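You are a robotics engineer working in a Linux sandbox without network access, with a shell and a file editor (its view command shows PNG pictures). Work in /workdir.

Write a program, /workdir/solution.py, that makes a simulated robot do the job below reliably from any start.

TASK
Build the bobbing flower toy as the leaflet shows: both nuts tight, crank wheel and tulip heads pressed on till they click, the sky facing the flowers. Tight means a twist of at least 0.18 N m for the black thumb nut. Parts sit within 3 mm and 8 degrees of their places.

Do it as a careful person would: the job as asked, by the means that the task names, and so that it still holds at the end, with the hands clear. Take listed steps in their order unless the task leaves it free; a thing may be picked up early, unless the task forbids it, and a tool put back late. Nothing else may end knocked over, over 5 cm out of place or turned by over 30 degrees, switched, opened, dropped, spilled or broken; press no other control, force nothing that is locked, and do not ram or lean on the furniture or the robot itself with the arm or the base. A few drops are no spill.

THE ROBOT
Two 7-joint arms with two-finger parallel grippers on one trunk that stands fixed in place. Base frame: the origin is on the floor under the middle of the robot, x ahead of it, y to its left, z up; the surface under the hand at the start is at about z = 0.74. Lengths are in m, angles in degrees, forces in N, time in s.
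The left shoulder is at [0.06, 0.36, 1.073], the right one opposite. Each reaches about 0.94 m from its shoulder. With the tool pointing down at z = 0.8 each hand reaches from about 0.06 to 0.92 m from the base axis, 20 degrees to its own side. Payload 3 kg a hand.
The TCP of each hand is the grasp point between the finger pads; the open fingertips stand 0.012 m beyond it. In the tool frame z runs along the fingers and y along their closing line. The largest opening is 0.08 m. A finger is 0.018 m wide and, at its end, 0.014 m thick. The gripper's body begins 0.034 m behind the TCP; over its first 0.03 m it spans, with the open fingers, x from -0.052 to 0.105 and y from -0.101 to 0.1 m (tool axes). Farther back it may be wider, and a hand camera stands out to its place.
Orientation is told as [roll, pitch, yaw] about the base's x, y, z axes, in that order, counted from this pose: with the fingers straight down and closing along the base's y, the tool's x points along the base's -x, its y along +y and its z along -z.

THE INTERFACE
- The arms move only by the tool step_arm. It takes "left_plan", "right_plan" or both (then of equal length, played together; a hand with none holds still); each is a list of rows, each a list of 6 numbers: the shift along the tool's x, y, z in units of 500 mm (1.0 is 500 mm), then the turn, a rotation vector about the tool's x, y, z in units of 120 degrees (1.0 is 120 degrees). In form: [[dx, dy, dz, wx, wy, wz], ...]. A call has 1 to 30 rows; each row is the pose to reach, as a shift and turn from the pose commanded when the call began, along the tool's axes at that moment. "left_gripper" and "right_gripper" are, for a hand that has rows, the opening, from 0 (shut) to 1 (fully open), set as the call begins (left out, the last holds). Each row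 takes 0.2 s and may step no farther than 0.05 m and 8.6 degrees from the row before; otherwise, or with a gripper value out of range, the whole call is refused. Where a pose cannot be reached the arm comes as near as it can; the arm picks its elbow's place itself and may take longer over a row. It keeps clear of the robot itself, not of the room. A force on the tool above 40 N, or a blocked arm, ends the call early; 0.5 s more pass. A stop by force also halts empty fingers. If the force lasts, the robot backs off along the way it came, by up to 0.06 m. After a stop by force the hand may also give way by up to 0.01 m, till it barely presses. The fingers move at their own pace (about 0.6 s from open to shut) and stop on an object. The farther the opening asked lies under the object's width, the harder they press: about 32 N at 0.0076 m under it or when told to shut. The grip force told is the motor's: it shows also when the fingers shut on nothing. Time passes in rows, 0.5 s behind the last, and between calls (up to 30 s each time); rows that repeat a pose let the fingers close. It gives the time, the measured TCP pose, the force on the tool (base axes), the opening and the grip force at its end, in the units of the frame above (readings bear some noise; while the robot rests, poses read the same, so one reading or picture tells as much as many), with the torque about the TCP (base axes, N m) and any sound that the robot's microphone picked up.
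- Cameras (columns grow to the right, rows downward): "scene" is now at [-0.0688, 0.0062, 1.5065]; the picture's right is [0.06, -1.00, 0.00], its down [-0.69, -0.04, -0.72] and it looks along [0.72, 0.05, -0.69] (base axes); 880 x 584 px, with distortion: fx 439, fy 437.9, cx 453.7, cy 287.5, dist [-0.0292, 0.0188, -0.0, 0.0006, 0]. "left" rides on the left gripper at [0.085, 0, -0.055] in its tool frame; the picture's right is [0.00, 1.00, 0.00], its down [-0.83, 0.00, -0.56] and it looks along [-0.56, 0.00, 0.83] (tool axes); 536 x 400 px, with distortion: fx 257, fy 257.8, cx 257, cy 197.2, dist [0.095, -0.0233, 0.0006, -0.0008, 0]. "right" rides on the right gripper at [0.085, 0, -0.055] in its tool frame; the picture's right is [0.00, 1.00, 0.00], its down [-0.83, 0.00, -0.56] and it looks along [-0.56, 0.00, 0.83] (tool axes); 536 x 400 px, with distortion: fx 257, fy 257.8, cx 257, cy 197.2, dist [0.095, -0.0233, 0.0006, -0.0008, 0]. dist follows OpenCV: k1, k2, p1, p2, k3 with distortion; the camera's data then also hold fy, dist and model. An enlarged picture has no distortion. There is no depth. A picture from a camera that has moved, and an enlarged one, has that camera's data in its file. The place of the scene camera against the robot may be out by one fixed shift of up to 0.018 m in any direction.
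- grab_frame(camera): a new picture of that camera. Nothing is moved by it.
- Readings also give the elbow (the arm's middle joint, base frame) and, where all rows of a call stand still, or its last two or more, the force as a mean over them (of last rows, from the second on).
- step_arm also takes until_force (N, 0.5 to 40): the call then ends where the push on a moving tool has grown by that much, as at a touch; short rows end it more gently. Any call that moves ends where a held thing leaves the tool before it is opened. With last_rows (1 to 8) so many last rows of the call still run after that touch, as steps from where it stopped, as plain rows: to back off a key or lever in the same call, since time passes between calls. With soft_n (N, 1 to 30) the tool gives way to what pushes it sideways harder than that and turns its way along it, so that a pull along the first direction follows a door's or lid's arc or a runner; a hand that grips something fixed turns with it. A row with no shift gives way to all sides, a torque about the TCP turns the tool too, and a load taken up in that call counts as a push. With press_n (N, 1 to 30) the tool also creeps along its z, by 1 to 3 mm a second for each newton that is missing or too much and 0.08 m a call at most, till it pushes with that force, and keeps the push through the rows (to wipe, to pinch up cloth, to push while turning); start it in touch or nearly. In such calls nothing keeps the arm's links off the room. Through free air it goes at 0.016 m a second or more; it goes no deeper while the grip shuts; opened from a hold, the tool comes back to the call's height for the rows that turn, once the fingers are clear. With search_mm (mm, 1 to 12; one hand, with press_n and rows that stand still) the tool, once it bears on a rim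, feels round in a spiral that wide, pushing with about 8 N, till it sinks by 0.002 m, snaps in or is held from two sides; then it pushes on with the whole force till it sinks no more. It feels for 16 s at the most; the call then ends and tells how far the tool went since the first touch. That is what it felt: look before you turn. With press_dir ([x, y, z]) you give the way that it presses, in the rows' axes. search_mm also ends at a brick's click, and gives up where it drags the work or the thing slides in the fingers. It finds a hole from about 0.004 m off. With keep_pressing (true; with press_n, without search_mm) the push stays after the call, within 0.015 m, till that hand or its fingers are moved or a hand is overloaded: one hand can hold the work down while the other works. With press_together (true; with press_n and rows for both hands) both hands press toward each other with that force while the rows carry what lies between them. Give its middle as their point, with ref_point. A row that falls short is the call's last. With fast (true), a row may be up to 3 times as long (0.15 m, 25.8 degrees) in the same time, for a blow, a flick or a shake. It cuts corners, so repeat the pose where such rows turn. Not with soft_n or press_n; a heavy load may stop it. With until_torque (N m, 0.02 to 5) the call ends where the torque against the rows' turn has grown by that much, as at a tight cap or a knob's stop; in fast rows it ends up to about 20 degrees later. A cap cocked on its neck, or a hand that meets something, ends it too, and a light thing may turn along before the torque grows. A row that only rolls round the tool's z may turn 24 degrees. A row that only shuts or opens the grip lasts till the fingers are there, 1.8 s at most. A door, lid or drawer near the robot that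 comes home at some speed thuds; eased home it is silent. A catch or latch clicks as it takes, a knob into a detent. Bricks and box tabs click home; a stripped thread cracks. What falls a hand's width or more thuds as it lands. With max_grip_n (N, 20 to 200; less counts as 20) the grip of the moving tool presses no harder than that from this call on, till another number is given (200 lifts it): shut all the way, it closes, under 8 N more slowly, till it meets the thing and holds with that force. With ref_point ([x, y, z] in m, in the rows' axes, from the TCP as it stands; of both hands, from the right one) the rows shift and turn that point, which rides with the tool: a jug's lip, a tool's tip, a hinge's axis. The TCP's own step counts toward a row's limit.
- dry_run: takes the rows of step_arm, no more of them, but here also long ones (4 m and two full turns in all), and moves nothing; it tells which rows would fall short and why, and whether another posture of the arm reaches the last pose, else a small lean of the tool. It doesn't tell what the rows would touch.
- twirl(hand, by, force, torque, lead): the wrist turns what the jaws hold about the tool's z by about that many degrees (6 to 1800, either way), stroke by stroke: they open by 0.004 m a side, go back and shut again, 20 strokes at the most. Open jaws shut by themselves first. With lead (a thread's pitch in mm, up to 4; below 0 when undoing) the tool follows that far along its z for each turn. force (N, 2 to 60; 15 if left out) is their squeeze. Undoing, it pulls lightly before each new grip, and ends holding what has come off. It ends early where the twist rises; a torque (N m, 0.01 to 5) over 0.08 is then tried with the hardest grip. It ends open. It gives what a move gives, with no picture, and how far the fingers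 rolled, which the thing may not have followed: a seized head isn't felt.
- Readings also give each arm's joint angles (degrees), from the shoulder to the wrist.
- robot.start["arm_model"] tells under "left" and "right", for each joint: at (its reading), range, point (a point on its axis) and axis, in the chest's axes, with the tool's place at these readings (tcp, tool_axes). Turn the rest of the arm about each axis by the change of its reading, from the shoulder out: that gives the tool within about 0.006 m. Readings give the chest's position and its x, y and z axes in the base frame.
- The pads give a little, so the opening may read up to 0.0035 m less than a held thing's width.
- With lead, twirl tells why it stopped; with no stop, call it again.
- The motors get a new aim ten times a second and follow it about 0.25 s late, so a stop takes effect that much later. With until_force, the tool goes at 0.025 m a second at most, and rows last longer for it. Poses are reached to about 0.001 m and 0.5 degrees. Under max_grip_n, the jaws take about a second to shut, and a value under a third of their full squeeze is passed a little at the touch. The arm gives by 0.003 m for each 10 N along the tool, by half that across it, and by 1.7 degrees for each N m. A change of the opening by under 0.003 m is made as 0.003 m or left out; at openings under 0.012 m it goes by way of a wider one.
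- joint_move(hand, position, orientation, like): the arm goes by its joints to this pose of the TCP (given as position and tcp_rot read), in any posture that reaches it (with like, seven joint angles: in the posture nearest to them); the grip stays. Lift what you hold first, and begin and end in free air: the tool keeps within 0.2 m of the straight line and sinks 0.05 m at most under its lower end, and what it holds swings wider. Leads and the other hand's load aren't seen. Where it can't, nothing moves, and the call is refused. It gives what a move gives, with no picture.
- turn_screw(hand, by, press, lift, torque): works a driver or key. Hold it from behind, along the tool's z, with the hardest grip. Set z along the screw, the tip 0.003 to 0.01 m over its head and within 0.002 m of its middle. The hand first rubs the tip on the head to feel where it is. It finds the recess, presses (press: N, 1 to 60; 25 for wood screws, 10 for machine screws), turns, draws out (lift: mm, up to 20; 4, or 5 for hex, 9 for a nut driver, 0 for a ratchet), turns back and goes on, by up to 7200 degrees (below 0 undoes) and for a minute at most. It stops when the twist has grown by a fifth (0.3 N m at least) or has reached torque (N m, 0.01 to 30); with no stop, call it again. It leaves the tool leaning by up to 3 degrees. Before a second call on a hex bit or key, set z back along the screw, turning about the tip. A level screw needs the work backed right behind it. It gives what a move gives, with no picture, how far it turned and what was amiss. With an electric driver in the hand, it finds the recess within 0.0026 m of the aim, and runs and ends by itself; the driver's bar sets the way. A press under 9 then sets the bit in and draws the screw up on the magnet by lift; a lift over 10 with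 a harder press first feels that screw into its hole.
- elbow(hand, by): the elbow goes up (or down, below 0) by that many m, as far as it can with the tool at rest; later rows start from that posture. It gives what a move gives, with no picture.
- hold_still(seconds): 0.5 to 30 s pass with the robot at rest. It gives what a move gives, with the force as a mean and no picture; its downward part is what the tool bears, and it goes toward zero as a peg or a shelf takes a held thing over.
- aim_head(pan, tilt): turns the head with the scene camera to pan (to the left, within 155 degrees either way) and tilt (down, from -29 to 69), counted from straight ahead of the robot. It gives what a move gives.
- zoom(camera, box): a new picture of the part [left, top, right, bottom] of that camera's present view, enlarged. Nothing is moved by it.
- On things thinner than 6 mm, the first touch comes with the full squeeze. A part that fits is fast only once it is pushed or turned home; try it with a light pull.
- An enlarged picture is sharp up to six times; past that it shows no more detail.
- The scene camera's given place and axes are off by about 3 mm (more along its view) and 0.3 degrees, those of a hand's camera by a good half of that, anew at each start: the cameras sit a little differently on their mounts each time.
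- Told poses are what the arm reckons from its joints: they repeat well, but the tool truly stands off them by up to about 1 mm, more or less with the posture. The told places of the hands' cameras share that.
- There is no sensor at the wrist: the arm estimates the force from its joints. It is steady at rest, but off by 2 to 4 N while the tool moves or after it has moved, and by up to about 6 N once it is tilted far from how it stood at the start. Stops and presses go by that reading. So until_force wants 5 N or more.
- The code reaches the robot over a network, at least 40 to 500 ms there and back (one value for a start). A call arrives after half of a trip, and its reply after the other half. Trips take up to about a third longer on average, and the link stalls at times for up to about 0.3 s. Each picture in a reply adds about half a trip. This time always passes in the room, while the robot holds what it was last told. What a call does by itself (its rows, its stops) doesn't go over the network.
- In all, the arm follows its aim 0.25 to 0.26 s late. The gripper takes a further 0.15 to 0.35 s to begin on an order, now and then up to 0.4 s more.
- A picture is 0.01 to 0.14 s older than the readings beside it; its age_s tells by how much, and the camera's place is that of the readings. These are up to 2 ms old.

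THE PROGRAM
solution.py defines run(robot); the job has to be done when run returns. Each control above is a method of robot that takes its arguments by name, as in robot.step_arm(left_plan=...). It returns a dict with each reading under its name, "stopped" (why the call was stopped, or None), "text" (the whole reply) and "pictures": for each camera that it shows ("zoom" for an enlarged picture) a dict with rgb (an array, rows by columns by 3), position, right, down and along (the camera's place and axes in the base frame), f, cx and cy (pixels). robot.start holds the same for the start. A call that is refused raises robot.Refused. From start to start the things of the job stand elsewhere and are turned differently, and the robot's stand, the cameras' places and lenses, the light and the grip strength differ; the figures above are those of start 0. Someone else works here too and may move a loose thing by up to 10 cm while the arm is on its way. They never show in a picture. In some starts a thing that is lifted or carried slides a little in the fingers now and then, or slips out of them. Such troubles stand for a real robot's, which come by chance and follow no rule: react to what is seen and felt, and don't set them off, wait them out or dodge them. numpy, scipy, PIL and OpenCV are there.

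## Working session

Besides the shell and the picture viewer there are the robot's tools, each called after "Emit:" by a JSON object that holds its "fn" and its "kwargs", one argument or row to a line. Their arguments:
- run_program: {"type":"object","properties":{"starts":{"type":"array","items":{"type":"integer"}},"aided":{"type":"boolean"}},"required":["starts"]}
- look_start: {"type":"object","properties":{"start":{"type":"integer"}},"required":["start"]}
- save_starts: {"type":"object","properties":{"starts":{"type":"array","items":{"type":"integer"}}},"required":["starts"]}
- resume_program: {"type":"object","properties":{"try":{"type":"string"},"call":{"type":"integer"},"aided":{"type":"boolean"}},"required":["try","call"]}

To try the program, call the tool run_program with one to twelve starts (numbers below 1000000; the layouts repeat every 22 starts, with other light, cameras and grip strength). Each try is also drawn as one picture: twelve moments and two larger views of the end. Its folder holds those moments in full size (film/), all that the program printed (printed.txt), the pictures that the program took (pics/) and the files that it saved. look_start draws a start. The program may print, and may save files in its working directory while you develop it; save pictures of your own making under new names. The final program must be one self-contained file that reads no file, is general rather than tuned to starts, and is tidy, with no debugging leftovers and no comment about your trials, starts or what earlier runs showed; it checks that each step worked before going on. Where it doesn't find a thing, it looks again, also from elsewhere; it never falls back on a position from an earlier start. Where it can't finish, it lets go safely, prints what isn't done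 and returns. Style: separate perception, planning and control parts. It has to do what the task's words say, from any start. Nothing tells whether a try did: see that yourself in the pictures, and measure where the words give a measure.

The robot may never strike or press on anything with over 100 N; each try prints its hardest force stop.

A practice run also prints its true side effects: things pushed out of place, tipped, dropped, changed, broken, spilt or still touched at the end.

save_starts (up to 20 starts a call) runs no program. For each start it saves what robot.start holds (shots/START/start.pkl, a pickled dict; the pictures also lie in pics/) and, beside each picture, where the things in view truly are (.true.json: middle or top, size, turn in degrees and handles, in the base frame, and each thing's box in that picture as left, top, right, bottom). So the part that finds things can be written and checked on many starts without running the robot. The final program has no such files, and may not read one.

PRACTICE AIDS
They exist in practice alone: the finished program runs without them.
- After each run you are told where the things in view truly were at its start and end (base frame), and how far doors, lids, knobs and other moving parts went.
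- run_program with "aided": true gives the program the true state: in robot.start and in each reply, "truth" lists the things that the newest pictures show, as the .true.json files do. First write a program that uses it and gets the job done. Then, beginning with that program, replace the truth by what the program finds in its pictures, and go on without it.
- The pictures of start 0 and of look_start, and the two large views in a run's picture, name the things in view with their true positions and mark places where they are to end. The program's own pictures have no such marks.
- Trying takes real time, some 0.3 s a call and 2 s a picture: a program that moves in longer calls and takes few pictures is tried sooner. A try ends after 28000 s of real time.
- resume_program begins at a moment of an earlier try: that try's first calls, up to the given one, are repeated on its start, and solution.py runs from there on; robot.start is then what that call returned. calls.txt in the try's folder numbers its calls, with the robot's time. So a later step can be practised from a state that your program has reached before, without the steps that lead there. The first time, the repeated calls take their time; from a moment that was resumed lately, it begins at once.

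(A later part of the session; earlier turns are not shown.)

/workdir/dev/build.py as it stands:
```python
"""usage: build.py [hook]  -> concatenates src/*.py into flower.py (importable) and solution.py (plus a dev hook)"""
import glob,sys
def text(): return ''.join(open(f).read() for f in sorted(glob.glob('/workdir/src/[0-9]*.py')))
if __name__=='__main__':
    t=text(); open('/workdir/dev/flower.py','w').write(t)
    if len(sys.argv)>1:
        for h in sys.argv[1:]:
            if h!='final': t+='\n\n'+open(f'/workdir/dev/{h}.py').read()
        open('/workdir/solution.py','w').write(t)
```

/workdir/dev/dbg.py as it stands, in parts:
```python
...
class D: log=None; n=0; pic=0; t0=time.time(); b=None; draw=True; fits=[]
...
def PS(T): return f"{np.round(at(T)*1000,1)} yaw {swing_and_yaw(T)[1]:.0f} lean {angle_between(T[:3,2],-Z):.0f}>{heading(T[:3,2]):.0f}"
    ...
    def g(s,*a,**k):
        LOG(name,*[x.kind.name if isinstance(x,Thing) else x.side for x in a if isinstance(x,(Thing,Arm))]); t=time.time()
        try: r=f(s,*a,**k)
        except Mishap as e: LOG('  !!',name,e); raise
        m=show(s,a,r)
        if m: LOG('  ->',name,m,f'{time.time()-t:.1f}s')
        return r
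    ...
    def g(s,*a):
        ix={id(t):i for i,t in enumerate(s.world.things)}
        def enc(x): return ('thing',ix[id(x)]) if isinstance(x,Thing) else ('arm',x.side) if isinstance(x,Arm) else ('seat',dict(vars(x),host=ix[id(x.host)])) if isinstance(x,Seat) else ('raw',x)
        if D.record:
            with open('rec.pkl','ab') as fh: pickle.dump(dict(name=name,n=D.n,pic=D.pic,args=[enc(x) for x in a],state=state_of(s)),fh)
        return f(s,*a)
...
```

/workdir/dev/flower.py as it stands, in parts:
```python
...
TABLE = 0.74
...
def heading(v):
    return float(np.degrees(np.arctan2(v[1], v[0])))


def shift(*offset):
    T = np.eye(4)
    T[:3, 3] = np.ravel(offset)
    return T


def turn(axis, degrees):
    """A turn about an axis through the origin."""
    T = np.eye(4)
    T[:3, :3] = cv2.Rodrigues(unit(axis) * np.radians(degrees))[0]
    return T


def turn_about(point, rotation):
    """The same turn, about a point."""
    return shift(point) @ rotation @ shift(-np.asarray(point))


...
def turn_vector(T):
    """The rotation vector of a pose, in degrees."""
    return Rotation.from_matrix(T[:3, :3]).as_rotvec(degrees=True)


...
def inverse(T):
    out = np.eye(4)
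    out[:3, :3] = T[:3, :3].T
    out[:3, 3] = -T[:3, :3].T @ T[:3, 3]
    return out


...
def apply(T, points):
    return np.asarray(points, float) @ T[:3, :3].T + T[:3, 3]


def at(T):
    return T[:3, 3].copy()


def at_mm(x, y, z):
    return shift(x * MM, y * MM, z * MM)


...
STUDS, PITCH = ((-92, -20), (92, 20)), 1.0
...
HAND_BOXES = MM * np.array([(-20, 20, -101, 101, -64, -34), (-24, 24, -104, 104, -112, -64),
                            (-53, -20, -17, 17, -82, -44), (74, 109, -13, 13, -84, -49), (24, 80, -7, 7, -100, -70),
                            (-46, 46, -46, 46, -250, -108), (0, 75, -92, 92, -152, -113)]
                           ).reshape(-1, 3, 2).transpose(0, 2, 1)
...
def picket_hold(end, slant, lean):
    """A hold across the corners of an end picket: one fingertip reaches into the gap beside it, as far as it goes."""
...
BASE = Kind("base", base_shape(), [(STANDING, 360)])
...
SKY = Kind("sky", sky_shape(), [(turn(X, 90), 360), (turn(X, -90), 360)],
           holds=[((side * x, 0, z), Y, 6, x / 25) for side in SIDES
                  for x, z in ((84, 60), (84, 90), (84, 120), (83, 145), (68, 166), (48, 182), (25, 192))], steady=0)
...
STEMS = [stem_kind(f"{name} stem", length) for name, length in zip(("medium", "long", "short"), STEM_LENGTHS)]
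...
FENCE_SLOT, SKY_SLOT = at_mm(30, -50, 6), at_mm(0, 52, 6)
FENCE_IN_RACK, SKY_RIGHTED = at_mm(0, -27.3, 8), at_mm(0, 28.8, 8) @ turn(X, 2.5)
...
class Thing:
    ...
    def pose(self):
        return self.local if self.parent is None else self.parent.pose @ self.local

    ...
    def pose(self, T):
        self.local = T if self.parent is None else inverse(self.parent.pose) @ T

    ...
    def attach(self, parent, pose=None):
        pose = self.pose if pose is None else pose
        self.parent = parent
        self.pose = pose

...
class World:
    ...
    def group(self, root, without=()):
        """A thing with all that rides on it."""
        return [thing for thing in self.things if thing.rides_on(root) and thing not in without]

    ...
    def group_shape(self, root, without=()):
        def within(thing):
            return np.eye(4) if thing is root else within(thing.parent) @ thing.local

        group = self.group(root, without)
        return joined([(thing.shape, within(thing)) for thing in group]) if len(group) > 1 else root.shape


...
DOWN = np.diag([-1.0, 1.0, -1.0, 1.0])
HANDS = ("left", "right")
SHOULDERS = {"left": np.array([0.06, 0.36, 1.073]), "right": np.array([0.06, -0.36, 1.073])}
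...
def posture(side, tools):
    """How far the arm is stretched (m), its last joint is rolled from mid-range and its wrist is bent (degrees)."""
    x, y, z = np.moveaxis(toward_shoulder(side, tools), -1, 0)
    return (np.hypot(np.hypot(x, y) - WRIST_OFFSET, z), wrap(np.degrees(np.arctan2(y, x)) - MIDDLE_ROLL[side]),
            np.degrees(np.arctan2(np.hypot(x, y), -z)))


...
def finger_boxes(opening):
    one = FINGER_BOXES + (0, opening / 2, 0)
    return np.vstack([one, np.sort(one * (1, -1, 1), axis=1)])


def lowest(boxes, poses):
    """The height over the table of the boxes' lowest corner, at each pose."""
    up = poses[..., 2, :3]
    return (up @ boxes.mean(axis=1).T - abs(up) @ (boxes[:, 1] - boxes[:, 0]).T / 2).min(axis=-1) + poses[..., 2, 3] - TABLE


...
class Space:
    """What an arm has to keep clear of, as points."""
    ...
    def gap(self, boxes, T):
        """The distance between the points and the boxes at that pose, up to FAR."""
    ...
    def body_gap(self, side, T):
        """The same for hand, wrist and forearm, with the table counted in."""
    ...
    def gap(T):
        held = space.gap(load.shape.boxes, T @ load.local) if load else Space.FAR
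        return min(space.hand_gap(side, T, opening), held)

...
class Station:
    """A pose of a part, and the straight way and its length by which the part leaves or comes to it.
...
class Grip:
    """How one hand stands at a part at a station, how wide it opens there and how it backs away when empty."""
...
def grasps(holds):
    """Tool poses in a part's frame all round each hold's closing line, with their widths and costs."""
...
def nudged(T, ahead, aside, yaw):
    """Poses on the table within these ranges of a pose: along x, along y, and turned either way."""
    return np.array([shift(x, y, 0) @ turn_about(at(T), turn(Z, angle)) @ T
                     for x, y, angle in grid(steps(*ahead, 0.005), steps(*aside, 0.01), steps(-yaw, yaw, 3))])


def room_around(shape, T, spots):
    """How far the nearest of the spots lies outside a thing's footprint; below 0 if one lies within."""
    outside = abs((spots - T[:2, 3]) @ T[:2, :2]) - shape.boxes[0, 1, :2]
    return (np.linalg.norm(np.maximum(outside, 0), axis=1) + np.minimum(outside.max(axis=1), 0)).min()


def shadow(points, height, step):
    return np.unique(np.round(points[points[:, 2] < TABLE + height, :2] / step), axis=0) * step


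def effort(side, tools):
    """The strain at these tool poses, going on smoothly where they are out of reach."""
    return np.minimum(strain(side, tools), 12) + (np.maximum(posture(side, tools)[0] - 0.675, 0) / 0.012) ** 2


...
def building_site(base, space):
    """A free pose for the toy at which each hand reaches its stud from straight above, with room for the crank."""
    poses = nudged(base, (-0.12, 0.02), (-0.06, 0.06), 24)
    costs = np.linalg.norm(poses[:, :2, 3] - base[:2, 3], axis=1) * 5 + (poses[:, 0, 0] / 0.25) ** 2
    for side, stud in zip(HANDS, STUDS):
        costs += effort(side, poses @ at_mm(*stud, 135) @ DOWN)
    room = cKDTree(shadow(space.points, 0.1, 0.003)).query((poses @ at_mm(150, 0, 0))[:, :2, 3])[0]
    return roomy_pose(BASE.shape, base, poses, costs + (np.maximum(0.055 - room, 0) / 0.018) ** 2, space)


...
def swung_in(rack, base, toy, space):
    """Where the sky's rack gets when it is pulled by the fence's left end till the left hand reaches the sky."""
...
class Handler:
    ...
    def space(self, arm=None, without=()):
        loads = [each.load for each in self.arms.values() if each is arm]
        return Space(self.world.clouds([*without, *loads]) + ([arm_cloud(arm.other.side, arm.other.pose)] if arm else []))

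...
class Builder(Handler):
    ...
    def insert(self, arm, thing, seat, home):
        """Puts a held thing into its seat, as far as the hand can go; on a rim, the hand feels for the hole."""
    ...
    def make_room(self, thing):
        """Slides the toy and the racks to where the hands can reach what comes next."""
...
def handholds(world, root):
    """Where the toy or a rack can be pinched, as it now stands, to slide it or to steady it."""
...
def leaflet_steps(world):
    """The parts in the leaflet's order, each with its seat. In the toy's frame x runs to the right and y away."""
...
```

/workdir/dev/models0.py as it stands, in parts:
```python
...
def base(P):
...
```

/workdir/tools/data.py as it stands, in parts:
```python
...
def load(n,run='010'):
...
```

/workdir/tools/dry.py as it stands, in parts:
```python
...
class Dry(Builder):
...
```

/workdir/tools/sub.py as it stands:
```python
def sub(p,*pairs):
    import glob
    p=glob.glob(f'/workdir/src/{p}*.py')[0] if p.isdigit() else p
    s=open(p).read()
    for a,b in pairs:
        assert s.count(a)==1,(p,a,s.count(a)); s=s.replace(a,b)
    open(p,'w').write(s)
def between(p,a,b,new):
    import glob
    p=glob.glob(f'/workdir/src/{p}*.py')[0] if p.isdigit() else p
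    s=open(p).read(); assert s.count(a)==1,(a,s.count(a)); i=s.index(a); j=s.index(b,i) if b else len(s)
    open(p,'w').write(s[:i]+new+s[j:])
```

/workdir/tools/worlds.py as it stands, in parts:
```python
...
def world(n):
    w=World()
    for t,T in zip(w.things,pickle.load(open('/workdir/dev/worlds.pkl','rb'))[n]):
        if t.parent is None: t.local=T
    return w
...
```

View /workdir/pics/a.png

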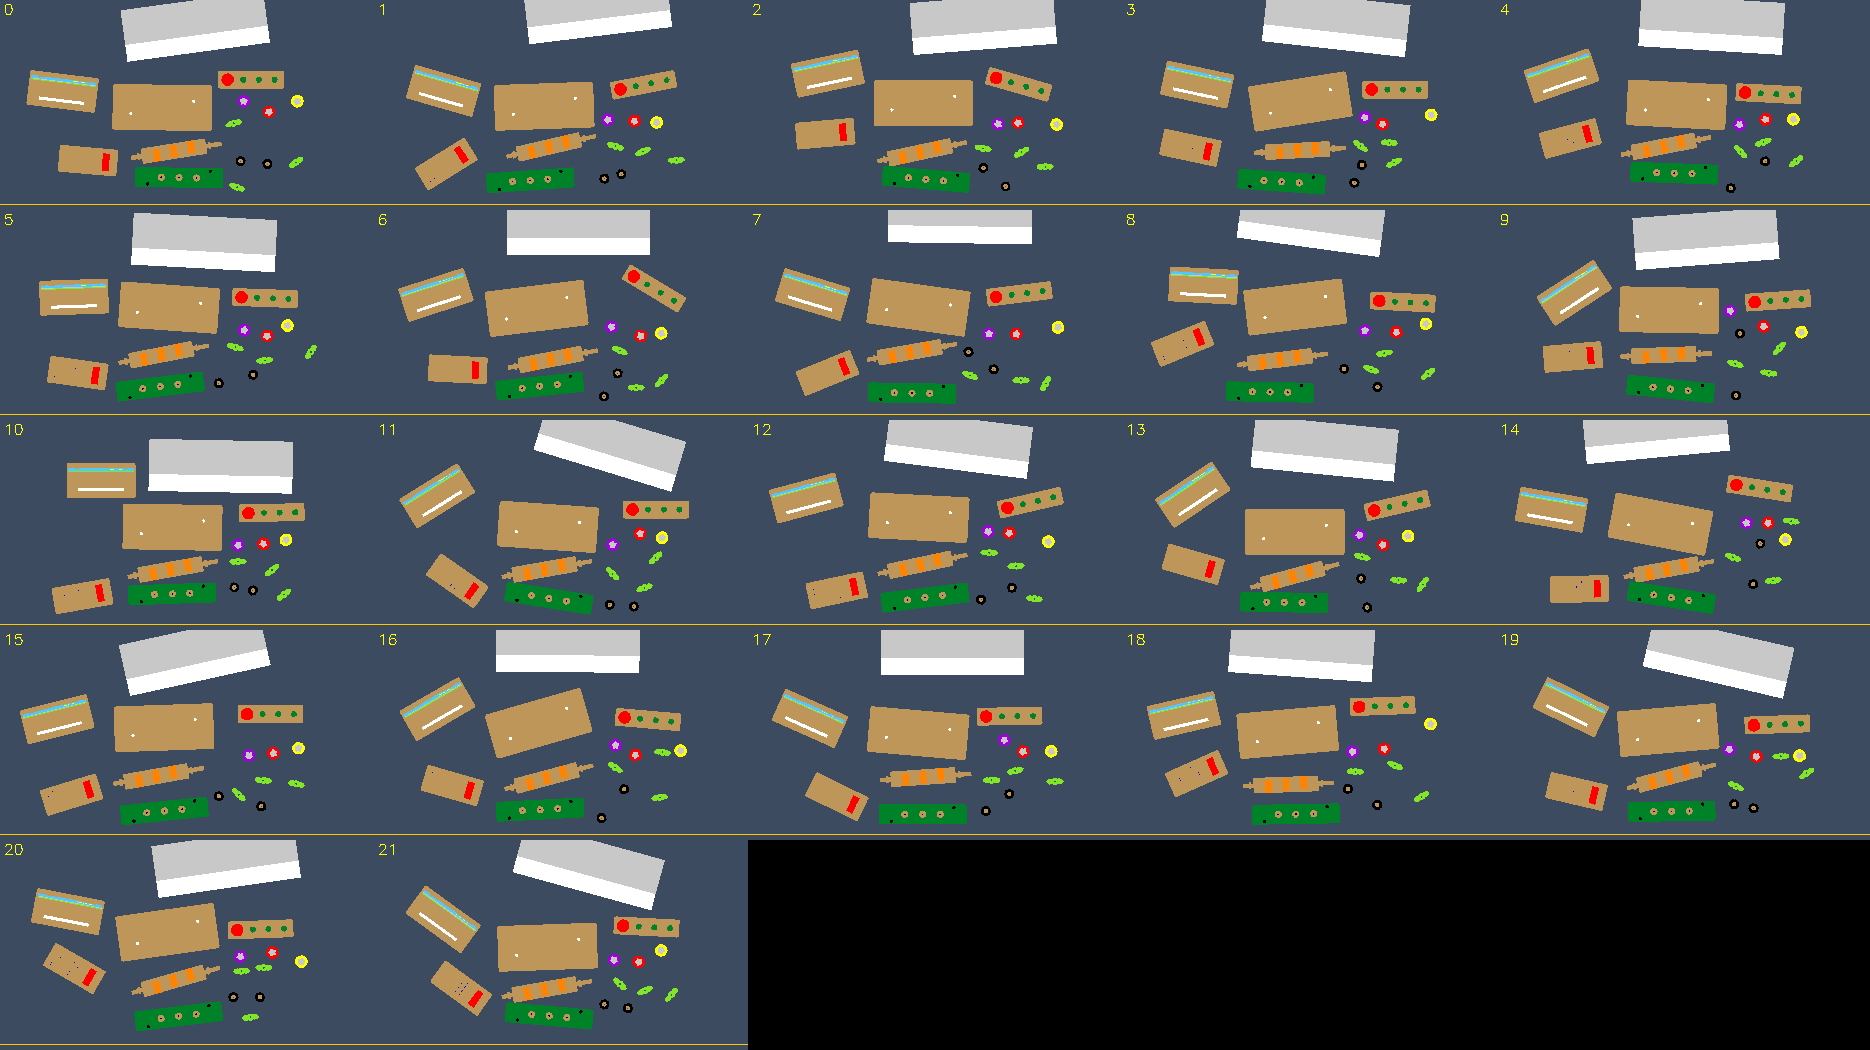

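```bash
cd /workdir; python - <<'E'
import sys; sys.path.insert(0,'tools')
from sub import *
sub('50',('''    for side, stud in zip(HANDS, STUDS):
        costs += effort(side, poses @ at_mm(*stud, 135) @ DOWN)
''','''    for side, stud in zip(HANDS, STUDS):
        costs += (np.maximum(posture(side, poses @ at_mm(*stud, 135) @ DOWN)[0] - 0.66, 0) / 0.012) ** 2
'''),('(np.maximum(0.055 - room, 0) / 0.018) ** 2, space)','(np.maximum(0.05 - room, 0) / 0.03) ** 2, space)'))
E
python dev/build.py; cat > tools/sky.py <<'E'
import sys; sys.path.insert(0,'/workdir/tools')
from dry import *
def upto(n,k0):
    w=world(n); b=Dry(w); b.on=False
    for k,(th,seat) in enumerate(leaflet_steps(w)):
        if k==k0: return w,b,th,seat
        b.make_room(th); th.attach(seat.host,seat.pose)
        if th.kind in STEMS: th.pose=shift(0,0,-.006)@th.pose
if __name__=='__main__':
  for n in range(22):
    w,b,th,seat=upto(n,16); r=w.racks[2].pose; S=r@SKY_RIGHTED; sh=SHOULDERS['left']
    print(n,'base',(at(w.base.pose)[:2]*1000).round(),round(heading(w.base.pose[:3,0])+90),'studs',[round(float(posture(s,w.base.pose@at_mm(*st,135)@DOWN)[0]),3) for s,st in zip(HANDS,STUDS)],'rack',(at(r)[:2]*1000).round(),round(heading(r[:3,0])+90),'plane',round(float((at(S)-sh)@S[:3,1]),3),'foot u',round(float((sh-at(S))@S[:3,0]),3))
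E
OMP_NUM_THREADS=1 python tools/sky.py
```

```text
0 base [730.  54.] -7 studs [0.607, 0.662] rack [832. 367.] -7 plane 0.779 foot u 0.101
1 base [739.  41.] -4 studs [0.615, 0.67] rack [834. 347.] -16 plane 0.762 foot u 0.201
2 base [743.  -4.] 6 studs [0.621, 0.673] rack [885. 317.] 12 plane 0.812 foot u -0.214
3 base [723.  37.] 0 studs [0.595, 0.66] rack [853. 330.] -12 plane 0.795 foot u 0.136
4 base [738.  40.] -6 studs [0.617, 0.665] rack [879. 359.] 19 plane 0.788 foot u -0.268
5 base [744.  44.] -7 studs [0.623, 0.671] rack [845. 334.] 2 plane 0.797 foot u -0.054
6 base [727.  43.] -2 studs [0.6, 0.663] rack [852. 369.] 18 plane 0.77 foot u -0.236
7 base [780.  10.] -5 studs [0.665, 0.694] rack [853. 361.] -17 plane 0.771 foot u 0.233
8 base [726.  42.] 1 studs [0.595, 0.666] rack [879. 312.] -3 plane 0.834 foot u -0.005
9 base [737.  42.] -4 studs [0.613, 0.669] rack [858. 321.] 33 plane 0.662 foot u -0.467
10 base [726.  54.] -1 studs [0.594, 0.668] rack [923. 254.] 0 plane 0.877 foot u -0.106
11 base [732.  50.] -4 studs [0.605, 0.667] rack [878. 365.] 32 plane 0.711 foot u -0.429
12 base [739.  29.] -3 studs [0.617, 0.667] rack [872. 380.] 15 plane 0.804 foot u -0.191
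13 base [712.  63.] 0 studs [0.576, 0.661] rack [882. 343.] 34 plane 0.686 foot u -0.473
14 base [725.  38.] 1 studs [0.595, 0.664] rack [838. 388.] -10 plane 0.775 foot u 0.163
15 base [739.  29.] -7 studs [0.623, 0.66] rack [839. 384.] 14 plane 0.775 foot u -0.166
16 base [732.  37.] -2 studs [0.607, 0.665] rack [869. 364.] 30 plane 0.717 foot u -0.4
17 base [733.  31.] -2 studs [0.61, 0.664] rack [841. 369.] -24 plane 0.724 foot u 0.326
18 base [711.  74.] -1 studs [0.574, 0.664] rack [850. 369.] 13 plane 0.786 foot u -0.169
19 base [742.  45.] -7 studs [0.621, 0.67] rack [875. 331.] -26 plane 0.759 foot u 0.331
20 base [750.  39.] -4 studs [0.626, 0.679] rack [891. 352.] -11 plane 0.831 foot u 0.15
21 base [731.  41.] -4 studs [0.607, 0.663] rack [869. 348.] -36 plane 0.676 foot u 0.465
```

```bash
cd /workdir; cat > /tmp/a.py <<'E'
import sys; sys.path.insert(0,'/workdir/tools')
from sky import *
for n in (2,4,8,18,20,10):
    w,b,th,seat=upto(n,16); rack=w.racks[2]
    toy=np.vstack([apply(p.pose,p.shape.cloud) for p in w.group(w.base)]); sp=b.space(without=w.group(rack))
    goal=swung_in(rack,w.base.pose,toy,sp); print(n,'turn',turn_vector(inverse(rack.pose)@goal).round(1))
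    P,W,C=grasps(handholds(w,rack)); sh=w.group_shape(rack)
    for p,wd in zip(P,W):
        if (rack.pose@p)[2,0]<0: continue
        out=[]
        for T in (rack.pose,goal):
            own=Space([apply(T,sh.cloud)]); t=T@p; g=Grip('left',t,wd,Station(T),sp,own)
            out.append(f"{PS(t)} post {np.round(posture('left',t),3)} body {sp.body_gap('left',t)*1000:.1f} low {lowest(HAND_BOXES,t)*1000:.1f} cost {g.cost:.1f}")
        print('   ',' | '.join(out))
E
OMP_NUM_THREADS=1 python /tmp/a.py
```

```text
2 turn [ 0.  0. 12.]
    60>-15 post [  0.602 165.516  23.052] body 15.0 low 24.1 cost inf | 60>-3 post [   0.578 -149.735   12.46 ] body 2.1 low 24.1 cost inf
    52>-15 post [   0.6   -177.173   29.76 ] body 24.3 low 34.8 cost inf | 52>-3 post [   0.57  -142.946   23.054] body 12.8 low 34.8 cost 1.0
    45>-15 post [   0.601 -168.064   36.908] body 30.0 low 44.2 cost inf | 45>-3 post [   0.568 -140.716   32.224] body 22.2 low 44.2 cost 1.2
    60>-21 post [  0.602 156.17   29.146] body 16.5 low 23.6 cost inf | 60>-9 post [   0.576 -177.773   15.938] body 1.6 low 23.6 cost inf
    52>-21 post [  0.602 172.003  34.231] body 26.0 low 34.2 cost inf | 52>-9 post [   0.571 -160.928   24.889] body 12.2 low 34.2 cost inf
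    45>-21 post [   0.604 -178.28    40.178] body 30.0 low 43.5 cost inf | 45>-9 post [   0.57  -154.165   33.383] body 21.5 low 43.5 cost inf
4 turn [0. 0. 9.]
    60>-8 post [  0.594 174.58   18.875] body 8.9 low 24.1 cost inf | 60>1 post [   0.576 -143.576   12.153] body 7.3 low 24.1 cost inf
    52>-8 post [   0.59  -167.974   26.889] body 30.0 low 34.8 cost inf | 52>1 post [   0.568 -139.567   22.886] body 15.1 low 34.8 cost 1.0
    45>-8 post [   0.59  -160.029   34.856] body 30.0 low 44.2 cost inf | 45>1 post [   0.566 -138.277   32.109] body 23.3 low 44.2 cost 1.2
    60>-14 post [  0.593 161.793  24.644] body 14.1 low 23.6 cost inf | 60>-5 post [   0.575 -173.939   15.087] body 8.1 low 23.6 cost inf
    52>-14 post [  0.591 179.074  30.796] body 30.0 low 34.2 cost inf | 52>-5 post [   0.569 -158.011   24.389] body 15.8 low 34.2 cost inf
    45>-14 post [   0.592 -171.373   37.587] body 30.0 low 43.5 cost inf | 45>-5 post [   0.568 -151.889   33.045] body 23.3 low 43.5 cost inf
8 turn [ 0.  0. 18.]
    60>-30 post [  0.612 147.167  39.04 ] body 18.9 low 24.1 cost 1.2 | 60>-12 post [  0.563 170.676  18.807] body 2.1 low 24.1 cost inf
    52>-30 post [  0.614 159.807  42.273] body 30.0 low 34.8 cost inf | 52>-12 post [   0.558 -170.358   26.539] body 12.8 low 34.8 cost inf
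    45>-30 post [  0.617 168.839  46.539] body 30.0 low 44.2 cost inf | 45>-12 post [   0.558 -161.665   34.454] body 22.2 low 44.2 cost inf
    60>-36 post [  0.619 142.777  45.32 ] body 21.0 low 23.6 cost 0.8 | 60>-18 post [  0.561 158.734  24.866] body 1.6 low 23.6 cost inf
    52>-36 post [  0.621 153.597  47.606] body 30.0 low 34.2 cost inf | 52>-18 post [  0.56  176.797  30.689] body 12.2 low 34.2 cost inf
    45>-36 post [  0.624 161.833  50.905] body 30.0 low 43.5 cost inf | 45>-18 post [   0.561 -173.065   37.355] body 21.5 low 43.5 cost inf
18 turn [ 0.   0.  10.5]
    60>-14 post [  0.57  158.254  25.807] body 20.2 low 24.1 cost inf | 60>-4 post [   0.548 -175.623   14.297] body 7.2 low 24.1 cost inf
    52>-14 post [  0.569 175.79   31.485] body 30.0 low 34.8 cost inf | 52>-4 post [   0.542 -158.289   23.661] body 14.7 low 34.8 cost inf
    45>-14 post [   0.57  -174.162   38.01 ] body 30.0 low 44.2 cost inf | 45>-4 post [   0.54  -151.867   32.443] body 23.1 low 44.2 cost inf
    60>-20 post [  0.571 150.879  32.2  ] body 23.6 low 23.6 cost inf | 60>-10 post [  0.546 166.029  19.768] body 9.1 low 23.6 cost inf
    52>-20 post [  0.571 166.227  36.402] body 30.0 low 34.2 cost inf | 52>-10 post [   0.542 -174.154   26.956] body 16.6 low 34.2 cost inf
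    45>-20 post [  0.574 176.281  41.7  ] body 30.0 low 43.5 cost inf | 45>-10 post [   0.542 -164.656   34.612] body 23.9 low 43.5 cost inf
20 turn [ 0.   0.  16.5]
    60>-38 post [  0.645 140.368  50.503] body 24.1 low 24.1 cost 1.2 | 60>-21 post [  0.583 150.995  32.927] body 5.1 low 24.1 cost inf
    52>-38 post [  0.647 149.738  52.229] body 30.0 low 34.8 cost inf | 52>-21 post [  0.583 165.915  37.092] body 13.5 low 34.8 cost inf
    45>-38 post [  0.65  157.129  54.887] body 30.0 low 44.2 cost inf | 45>-21 post [  0.586 175.768  42.316] body 22.6 low 44.2 cost inf
    60>-44 post [  0.656 137.026  56.539] body 23.6 low 23.6 cost 0.8 | 60>-27 post [  0.587 145.695  39.331] body 12.6 low 23.6 cost 0.8
    52>-44 post [  0.657 144.992  57.569] body 30.0 low 34.2 cost 0.9 | 52>-27 post [  0.588 158.498  42.349] body 17.3 low 34.2 cost inf
    45>-44 post [  0.66  151.511  59.461] body 30.0 low 43.5 cost inf | 45>-27 post [  0.591 167.732  46.477] body 24.8 low 43.5 cost inf
10 turn [ 0.  0. 21.]
    60>-27 post [  0.649 156.012  31.645] body 22.3 low 24.1 cost inf | 60>-6 post [   0.601 -140.855   12.866] body -6.8 low 24.1 cost inf
    52>-27 post [  0.65  170.4    36.483] body 30.0 low 34.8 cost inf | 52>-6 post [   0.593 -138.22    23.507] body 15.3 low 34.8 cost 1.0
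    45>-27 post [  0.653 179.562  42.1  ] body 30.0 low 44.2 cost inf | 45>-6 post [   0.592 -137.337   32.636] body 15.3 low 44.2 cost 1.2
    60>-33 post [  0.653 149.863  37.811] body 23.6 low 23.6 cost inf | 60>-12 post [   0.6   -170.474   15.402] body -14.1 low 23.6 cost inf
    52>-33 post [  0.654 162.469  41.445] body 30.0 low 34.2 cost inf | 52>-12 post [   0.594 -156.237   24.823] body 19.4 low 34.2 cost inf
    45>-33 post [  0.658 171.281  45.99 ] body 30.0 low 43.5 cost inf | 45>-12 post [   0.593 -150.711   33.462] body 22.1 low 43.5 cost inf
```

```bash
cd /workdir; cat > /tmp/a.py <<'E'
import sys; sys.path.insert(0,'/workdir/tools')
from sky import *
for n in (2,4,8,18,20,10):
    w,b,th,seat=upto(n,16); rack=w.racks[2]
    toy=np.vstack([apply(p.pose,p.shape.cloud) for p in w.group(w.base)]); sp=b.space(without=w.group(rack))
    goal=swung_in(rack,w.base.pose,toy,sp); print(n,'turn',turn_vector(inverse(rack.pose)@goal).round(1))
    P,W,C=grasps([picket_hold(-1,s,l) for s in (27,) for l in (45,40,35,30,25)]); sh=w.group_shape(rack)
    for p,wd in zip(FENCE_IN_RACK@P,W):
        if (rack.pose@p)[2,0]>0: continue
        out=[]
        for T in (rack.pose,goal):
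            own=Space([apply(T,sh.cloud)]); t=T@p; g=Grip('left',t,wd,Station(T),sp,own)
            out.append(f"{PS(t)} post {np.round(posture('left',t),2)} body {sp.body_gap('left',t)*1000:.1f} own {own.gap(HAND_BOXES,t)*1000:.1f} cost {g.cost:.1f}")
        print('   ',' | '.join(out))
E
OMP_NUM_THREADS=1 python /tmp/a.py; grep -n "HAND_BOXES =" -A8 src/20_shapes.py;  grep -n "FINGER_BOXES =" -A4 src/20_shapes.py; python - <<'E'
import pickle
st=pickle.load(open('/workdir/shots/0/start.pkl','rb')); print(st['arm_model']['left'])
E
```

```text
2 turn [ 0.  0. 12.]
    45>-15 post [ 0.6  11.94 36.91] body 0.0 own 30.0 cost inf | 45>-3 post [ 0.57 39.28 32.22] body 0.0 own 30.0 cost inf
    40>-15 post [ 0.6  16.36 42.31] body 0.0 own 30.0 cost inf | 40>-3 post [ 0.57 40.2  38.64] body 0.0 own 30.0 cost inf
    35>-15 post [ 0.61 19.65 47.79] body 7.5 own 30.0 cost 1.4 | 35>-3 post [ 0.57 40.84 44.9 ] body 7.5 own 30.0 cost 1.4
    30>-15 post [ 0.62 22.17 53.27] body 18.1 own 30.0 cost 1.3 | 30>-3 post [ 0.58 41.3  51.01] body 18.1 own 30.0 cost 1.3
    25>-15 post [ 0.62 24.11 58.69] body 28.4 own 30.0 cost 1.3 | 25>-3 post [ 0.59 41.65 56.93] body 28.4 own 30.0 cost 1.3
4 turn [0. 0. 9.]
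    45>-8 post [ 0.59 19.97 34.86] body 0.0 own 30.0 cost inf | 45>1 post [ 0.57 41.72 32.11] body 0.0 own 30.0 cost inf
    40>-8 post [ 0.59 23.59 40.69] body 0.0 own 30.0 cost inf | 40>1 post [ 0.57 42.25 38.55] body 0.0 own 30.0 cost inf
    35>-8 post [ 0.6  26.22 46.52] body 7.5 own 30.0 cost 1.4 | 35>1 post [ 0.57 42.62 44.83] body 7.5 own 30.0 cost 1.4
    30>-8 post [ 0.6  28.17 52.27] body 18.1 own 30.0 cost 1.3 | 30>1 post [ 0.58 42.89 50.95] body 18.1 own 30.0 cost 1.3
    25>-8 post [ 0.61 29.67 57.92] body 28.4 own 30.0 cost 1.3 | 25>1 post [ 0.59 43.08 56.88] body 28.4 own 30.0 cost 1.3
8 turn [ 0.  0. 18.]
    45>-30 post [  0.62 -11.16  46.54] body 2.9 own 30.0 cost 1.7 | 45>-12 post [ 0.56 18.33 34.45] body 0.0 own 30.0 cost inf
    40>-30 post [ 0.62 -5.89 50.16] body 7.4 own 30.0 cost 1.3 | 40>-12 post [ 0.56 22.28 40.29] body 0.0 own 30.0 cost inf
    35>-30 post [ 0.63 -1.49 54.11] body 11.5 own 30.0 cost 1.4 | 35>-12 post [ 0.56 25.13 46.14] body 7.5 own 30.0 cost 1.4
    30>-30 post [ 0.63  2.15 58.27] body 19.8 own 30.0 cost 1.3 | 30>-12 post [ 0.57 27.25 51.93] body 18.1 own 30.0 cost 1.3
    25>-30 post [ 0.64  5.16 62.55] body 29.5 own 30.0 cost 1.3 | 25>-12 post [ 0.58 28.87 57.59] body 28.4 own 30.0 cost 1.3
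18 turn [ 0.   0.  10.5]
    45>-14 post [ 0.57  5.84 38.01] body 8.2 own 30.0 cost 1.2 | 45>-4 post [ 0.54 28.13 32.44] body 0.0 own 30.0 cost inf
    40>-14 post [ 0.57 10.9  43.1 ] body 16.6 own 30.0 cost 1.3 | 40>-3 post [ 0.54 30.84 38.71] body 0.0 own 30.0 cost inf
    35>-14 post [ 0.58 14.75 48.34] body 18.2 own 30.0 cost 1.4 | 35>-4 post [ 0.55 32.73 44.89] body 7.5 own 30.0 cost 1.4
    30>-14 post [ 0.58 17.73 53.64] body 24.6 own 30.0 cost 1.3 | 30>-4 post [ 0.55 34.11 50.94] body 18.1 own 30.0 cost 1.3
    25>-14 post [ 0.59 20.05 58.91] body 30.0 own 30.0 cost 1.3 | 25>-4 post [ 0.56 35.15 56.82] body 28.4 own 30.0 cost 1.3
20 turn [ 0.   0.  16.5]
    45>-38 post [  0.65 -22.87  54.89] body 8.2 own 30.0 cost 1.2 | 45>-21 post [ 0.59 -4.23 42.32] body 8.2 own 30.0 cost 1.2
    40>-38 post [  0.65 -18.18  57.33] body 18.8 own 30.0 cost 1.3 | 40>-21 post [ 0.59  1.19 46.6 ] body 18.8 own 30.0 cost 1.3
    35>-38 post [  0.66 -14.02  60.13] body 29.5 own 30.0 cost 1.4 | 35>-21 post [ 0.59  5.53 51.16] body 29.3 own 30.0 cost 1.4
    30>-38 post [  0.67 -10.38  63.21] body 30.0 own 30.0 cost 1.3 | 30>-21 post [ 0.6   9.01 55.87] body 30.0 own 30.0 cost 1.3
    25>-38 post [ 0.67 -7.21 66.5 ] body 30.0 own 30.0 cost 1.3 | 25>-21 post [ 0.61 11.82 60.64] body 30.0 own 30.0 cost 1.3
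10 turn [ 0.  0. 21.]
    45>-27 post [ 0.65 -0.44 42.1 ] body 8.2 own 30.0 cost 1.2 | 45>-6 post [ 0.59 42.66 32.64] body 8.2 own 30.0 cost 1.2
    40>-27 post [ 0.66  4.52 46.57] body 18.8 own 30.0 cost 1.3 | 40>-6 post [ 0.59 43.03 39.01] body 15.3 own 30.0 cost 1.3
    35>-27 post [ 0.66  8.46 51.26] body 29.5 own 30.0 cost 1.4 | 35>-6 post [ 0.6  43.29 45.24] body 15.3 own 30.0 cost 1.4
    30>-27 post [ 0.67 11.6  56.07] body 30.0 own 30.0 cost 1.3 | 30>-6 post [ 0.61 43.47 51.3 ] body 15.5 own 30.0 cost 1.3
    25>-27 post [ 0.68 14.12 60.91] body 30.0 own 30.0 cost 1.3 | 25>-6 post [ 0.61 43.61 57.19] body 17.4 own 30.0 cost 1.3
234:HAND_BOXES = MM * np.array([(-20, 20, -101, 101, -64, -34), (-24, 24, -104, 104, -112, -64),
235-                            (-53, -20, -17, 17, -82, -44), (74, 109, -13, 13, -84, -49), (24, 80, -7, 7, -100, -70),
236-                            (-46, 46, -46, 46, -250, -108), (0, 75, -92, 92, -152, -113)]
237-                           ).reshape(-1, 3, 2).transpose(0, 2, 1)
238-FINGER_BOXES = MM * np.array([(-9, 9, 0, 14.5, -5, 12), (-9.5, 9.5, 8, 19, -12, -5), (-10, 10, 10, 23, -18, -12),
239-                              (-10.5, 10.5, 10, 26.5, -30, -18), (-10.5, 10.5, 0, 26.5, -34, -30)]
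240-                             ).reshape(-1, 3, 2).transpose(0, 2, 1)
241-FINGER = finger_shape()
242-LIMB = Shape(lathe([(0, -70), (50, -55), (72, -10), (72, 370), (55, 425), (0, 445)], PLAIN, n=8))
238:FINGER_BOXES = MM * np.array([(-9, 9, 0, 14.5, -5, 12), (-9.5, 9.5, 8, 19, -12, -5), (-10, 10, 10, 23, -18, -12),
239-                              (-10.5, 10.5, 10, 26.5, -30, -18), (-10.5, 10.5, 0, 26.5, -34, -30)]
240-                             ).reshape(-1, 3, 2).transpose(0, 2, 1)
241-FINGER = finger_shape()
242-LIMB = Shape(lathe([(0, -70), (50, -55), (72, -10), (72, 370), (55, 425), (0, 445)], PLAIN, n=8))
{'at': [5.54, -10.14, 3.51, 127.75, 0.64, 62.39, 8.65], 'range': [[-164.0, 164.0], [-99.0, 99.0], [-164.0, 164.0], [6.0, 174.0], [-164.0, 164.0], [-33.0, 179.0], [-209.0, 119.0]], 'point': [[0.06, 0.36, 0.0], [0.06, 0.36, 0.0], [0.0046, 0.3654, 0.3111], [0.0848, 0.3525, 0.3256], [0.4588, 0.2945, 0.2206], [0.4588, 0.2945, 0.2206], [0.5458, 0.2813, 0.1136]], 'axis': [[0.0, 0.0, -1.0], [0.0966, 0.9953, 0.0], [0.1752, -0.017, -0.9844], [0.1563, 0.9877, 0.0108], [-0.8759, 0.1336, 0.4637], [0.1512, 0.9885, 0.0008], [0.0002, -0.0009, 1.0]], 'slides': [False, False, False, False, False, False, False], 'tcp': [0.5458, 0.2814, 0.0136], 'tool_axes': [[-1.0, 0.0007, 0.0002], [0.0007, 1.0, 0.0009], [-0.0002, 0.0009, -1.0]]}
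```

```bash
cd /workdir; grep -n "def sky_shape" -A16 src/20_shapes.py; cat > /tmp/a.py <<'E'
import sys; sys.path.insert(0,'/workdir/tools')
from sky import *
hp=np.array([(84,60),(84,90),(84,120),(83,145),(76,156),(68,166),(58,175),(48,182),(37,188),(25,192),(12,195),(0,196)])
G=[];I=[]
for s in (-1,1):
  for x,z in hp:
    for lean in range(-70,71,5):
      for flip in (0,180):
        G.append(at_mm(s*x,0,z)@turn(Y,lean)@turn(X,180)@turn(Z,flip)); I.append((s*x,z,lean,flip))
G=np.array(G); I=np.array(I); ok=None
for n in range(22):
    w,b,th,seat=upto(n,16); rack=w.racks[2]; base=w.base.pose
    if ok is None:
        toy=np.vstack([apply(p.pose,p.shape.cloud) for p in w.group(w.base)]); U=shift(0,0,TABLE)
        sp=Space([apply(U@inverse(base@SKY_SLOT),toy)]); own=Space([SKY.shape.cloud+(0,0,TABLE)])
        ok=np.array([min(sp.gap(HAND_BOXES,U@g),sp.gap(finger_boxes(.013),U@g),own.gap(HAND_BOXES,U@g))>.005 for g in G]); G=G[ok]; I=I[ok]
        for x in sorted(set(I[:,0])): print(x,sorted(set(I[I[:,0]==x][:,2].tolist())))
    taken=shadow(b.space(without=w.group(rack)+w.group(w.base)).points,.1,.003); out=[]
    sites=nudged(base,(-.04,.02),(-.05,.08),15); tk=shadow(b.space(without=w.group(w.base)).points,.1,.003)
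    sites=sites[[room_around(BASE.shape,T,tk)>.008 for T in sites]]
    def st(T):
        s,r,bd=posture('left',T); return np.where(abs(r)<150,s,1)
    goal=st((sites@SKY_SLOT)[:,None]@G).min(axis=0)
    for ang in (0,10,20,23,28,35,45):
        R=rack.pose@turn_about((.115,0,0),turn(Z,ang)); a=st(R@SKY_RIGHTED@G); m=np.maximum(a,goal); k=(m+abs(I[:,0])/10000).argmin()
        out.append(f"{ang}:{m[k]:.3f} x{I[k,0]} l{I[k,2]} r{room_around(rack.shape,R,taken)*1000:.0f}")
    print(n,' | '.join(out))
E
OMP_NUM_THREADS=1 python /tmp/a.py
```

```text
197:def sky_shape():
198-    a = np.linspace(1.08, -1.08, 15)
199-    arch = np.vstack([[(-94.7, 90), (94.7, 90)], np.column_stack([107.4 * np.sin(a), 98.2 + 107.7 * np.cos(a)])])
200-    panels = [(arch, AZURE), (rectangle(189.4, 30, (0, 75)), PLAIN), (rectangle(189.4, 46, (0, 37)), LIME),
201-              (rectangle(90, 14, (0, 7)), LIME)]
202-    return Shape(*[prism(outline, -3, 3, [WOOD, WOOD, paint], UPRIGHT) for outline, paint in panels],
203-                 inlay(circle(21.1, 24, (43.7, 155)), 3, YELLOW, UPRIGHT))
204-
205-
206-def block_shape(length, width, height, centre=(0, 0)):
207-    return Shape(prism(rectangle(length, width, centre, 4), 0, height, WOOD))
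208-
209-
210-def cradle_shape():
211-    posts = [prism(rectangle(10, 14, (82 * u, 13 * v)), 0, 41, WOOD) for u in SIDES for v in SIDES]
212-    return Shape(prism(rectangle(188.5, 43, rounding=3), 0, 9, WOOD), *posts)
213-
-84 [-70, -65, -60, -55, -50]
-83 [-70, -65, -60, -55, -50, -45, -40, -35, -30, -25, -20]
-76 [-70, -65, -60, -55, -50, -45, -40, -35, -30]
-68 [-70, -65, -60, -55, -50, -45, -40]
-58 [-70, -65, -60, -55, -50]
12 [45, 50]
25 [25, 30, 35, 40, 45, 50, 55]
37 [10, 15, 20, 25, 30, 35, 40, 45, 50]
48 [-5, 0, 5, 10, 15, 20, 25, 30, 35, 40, 45, 50, 55, 60, 65, 70]
58 [-5, 0, 5, 10, 15, 20, 25, 30, 35, 40, 45, 50, 55, 60, 65, 70]
68 [10, 15, 20, 25, 30, 35, 40, 45, 50, 55, 60, 65, 70]
76 [15, 20, 25, 30, 35, 40, 45, 50, 55, 60, 65, 70]
83 [20, 25, 30, 35, 40, 45, 50, 55, 60, 65, 70]
0 0:0.694 x48 l0 r101 | 10:0.686 x48 l-5 r87 | 20:0.641 x-76 l-30 r64 | 23:0.626 x-68 l-40 r56 | 28:0.601 x-68 l-60 r42 | 35:0.601 x-68 l-65 r22 | 45:0.601 x-68 l-65 r-8
1 0:0.695 x48 l-5 r66 | 10:0.695 x48 l-5 r61 | 20:0.664 x-83 l-20 r53 | 23:0.650 x-83 l-20 r50 | 28:0.627 x-76 l-30 r44 | 35:0.595 x-68 l-60 r35 | 45:0.595 x-68 l-65 r18
2 0:0.725 x-58 l-50 r74 | 10:0.668 x-58 l-60 r41 | 20:0.609 x-76 l-65 r9 | 23:0.592 x-76 l-65 r1 | 28:0.564 x-83 l-65 r-9 | 35:0.562 x-83 l-65 r-20 | 45:0.562 x-83 l-65 r-35
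3 0:0.709 x37 l15 r97 | 10:0.700 x48 l-5 r66 | 20:0.668 x-83 l-20 r30 | 23:0.654 x-76 l-30 r19 | 28:0.628 x-58 l-50 r4 | 35:0.588 x-58 l-55 r-11 | 45:0.566 x-76 l-65 r-27
4 0:0.703 x-58 l-50 r89 | 10:0.645 x-68 l-60 r54 | 20:0.612 x-68 l-60 r22 | 23:0.612 x-68 l-60 r13 | 28:0.612 x-68 l-60 r-0 | 35:0.612 x-68 l-60 r-13 | 45:0.612 x-68 l-60 r-27
5 0:0.714 x48 l-5 r83 | 10:0.669 x-68 l-40 r87 | 20:0.623 x-68 l-65 r50 | 23:0.623 x-68 l-65 r41 | 28:0.623 x-68 l-65 r29 | 35:0.623 x-68 l-65 r14 | 45:0.623 x-68 l-65 r-1
6 0:0.684 x-58 l-50 r114 | 10:0.627 x-58 l-60 r79 | 20:0.590 x-76 l-65 r43 | 23:0.590 x-76 l-65 r34 | 28:0.590 x-76 l-65 r23 | 35:0.590 x-76 l-65 r12 | 45:0.590 x-76 l-65 r2
7 0:0.709 x58 l-5 r91 | 10:0.706 x48 l-5 r86 | 20:0.688 x-83 l-20 r82 | 23:0.674 x-83 l-20 r81 | 28:0.651 x-83 l-20 r78 | 35:0.620 x-68 l-60 r74 | 45:0.620 x-68 l-65 r47
8 0:0.747 x48 l-5 r55 | 10:0.713 x-83 l-20 r34 | 20:0.661 x-58 l-50 r10 | 23:0.643 x-58 l-55 r3 | 28:0.614 x-68 l-60 r-13 | 35:0.575 x-76 l-65 r-32 | 45:0.575 x-76 l-65 r-49
9 0:0.619 x-76 l-65 r57 | 10:0.608 x-68 l-65 r32 | 20:0.608 x-68 l-65 r11 | 23:0.608 x-68 l-65 r6 | 28:0.608 x-68 l-65 r-1 | 35:0.608 x-68 l-65 r-9 | 45:0.608 x-68 l-65 r-8
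10 0:0.790 x-83 l-20 r40 | 10:0.740 x-58 l-50 r35 | 20:0.682 x-68 l-60 r29 | 23:0.664 x-68 l-60 r27 | 28:0.635 x-76 l-65 r23 | 35:0.596 x-83 l-65 r19 | 45:0.579 x-76 l-65 r12
11 0:0.655 x-68 l-60 r102 | 10:0.597 x-83 l-65 r65 | 20:0.588 x-68 l-65 r34 | 23:0.588 x-68 l-65 r30 | 28:0.588 x-68 l-65 r28 | 35:0.588 x-68 l-65 r32 | 45:0.588 x-68 l-65 r31
12 0:0.716 x-68 l-40 r151 | 10:0.661 x-58 l-55 r157 | 20:0.606 x-76 l-65 r123 | 23:0.606 x-76 l-65 r113 | 28:0.606 x-76 l-65 r98 | 35:0.606 x-76 l-65 r80 | 45:0.606 x-76 l-65 r58
13 0:0.644 x-76 l-65 r50 | 10:0.588 x-83 l-70 r35 | 20:0.561 x-76 l-65 r27 | 23:0.561 x-76 l-65 r26 | 28:0.561 x-76 l-65 r26 | 35:0.561 x-76 l-65 r27 | 45:0.561 x-76 l-65 r28
14 0:0.693 x48 l5 r101 | 10:0.684 x48 l-5 r105 | 20:0.659 x-83 l-20 r104 | 23:0.645 x-83 l-20 r96 | 28:0.621 x-68 l-40 r83 | 35:0.582 x-58 l-55 r62 | 45:0.575 x-76 l-65 r30
15 0:0.688 x-76 l-30 r125 | 10:0.634 x-58 l-50 r104 | 20:0.613 x-58 l-60 r69 | 23:0.613 x-58 l-60 r59 | 28:0.613 x-58 l-60 r43 | 35:0.613 x-58 l-60 r24 | 45:0.613 x-58 l-60 r1
16 0:0.653 x-68 l-60 r81 | 10:0.594 x-83 l-65 r48 | 20:0.589 x-76 l-65 r31 | 23:0.589 x-76 l-65 r30 | 28:0.589 x-76 l-65 r28 | 35:0.589 x-76 l-65 r28 | 45:0.589 x-76 l-65 r32
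17 0:0.691 x58 l-5 r85 | 10:0.687 x48 l-5 r79 | 20:0.687 x48 l-5 r69 | 23:0.687 x48 l-5 r65 | 28:0.662 x-83 l-20 r57 | 35:0.629 x-83 l-20 r45 | 45:0.585 x-68 l-65 r25
18 0:0.698 x-76 l-30 r72 | 10:0.644 x-58 l-55 r62 | 20:0.585 x-68 l-60 r28 | 23:0.574 x-76 l-65 r17 | 28:0.574 x-76 l-65 r0 | 35:0.574 x-76 l-65 r-16 | 45:0.574 x-76 l-65 r-35
19 0:0.714 x37 l10 r128 | 10:0.710 x48 l5 r124 | 20:0.701 x48 l-5 r108 | 23:0.696 x48 l-5 r101 | 28:0.696 x48 l-5 r88 | 35:0.660 x-83 l-20 r66 | 45:0.612 x-58 l-60 r33
20 0:0.745 x37 l15 r47 | 10:0.737 x48 l-5 r23 | 20:0.706 x-83 l-20 r-3 | 23:0.692 x-76 l-30 r-11 | 28:0.666 x-58 l-50 r-25 | 35:0.626 x-58 l-55 r-45 | 45:0.616 x-68 l-65 r-50
21 0:0.707 x48 l0 r44 | 10:0.702 x58 l-5 r37 | 20:0.700 x48 l-5 r28 | 23:0.700 x48 l-5 r24 | 28:0.700 x48 l-5 r18 | 35:0.689 x-83 l-20 r9 | 45:0.643 x-83 l-20 r-7
```

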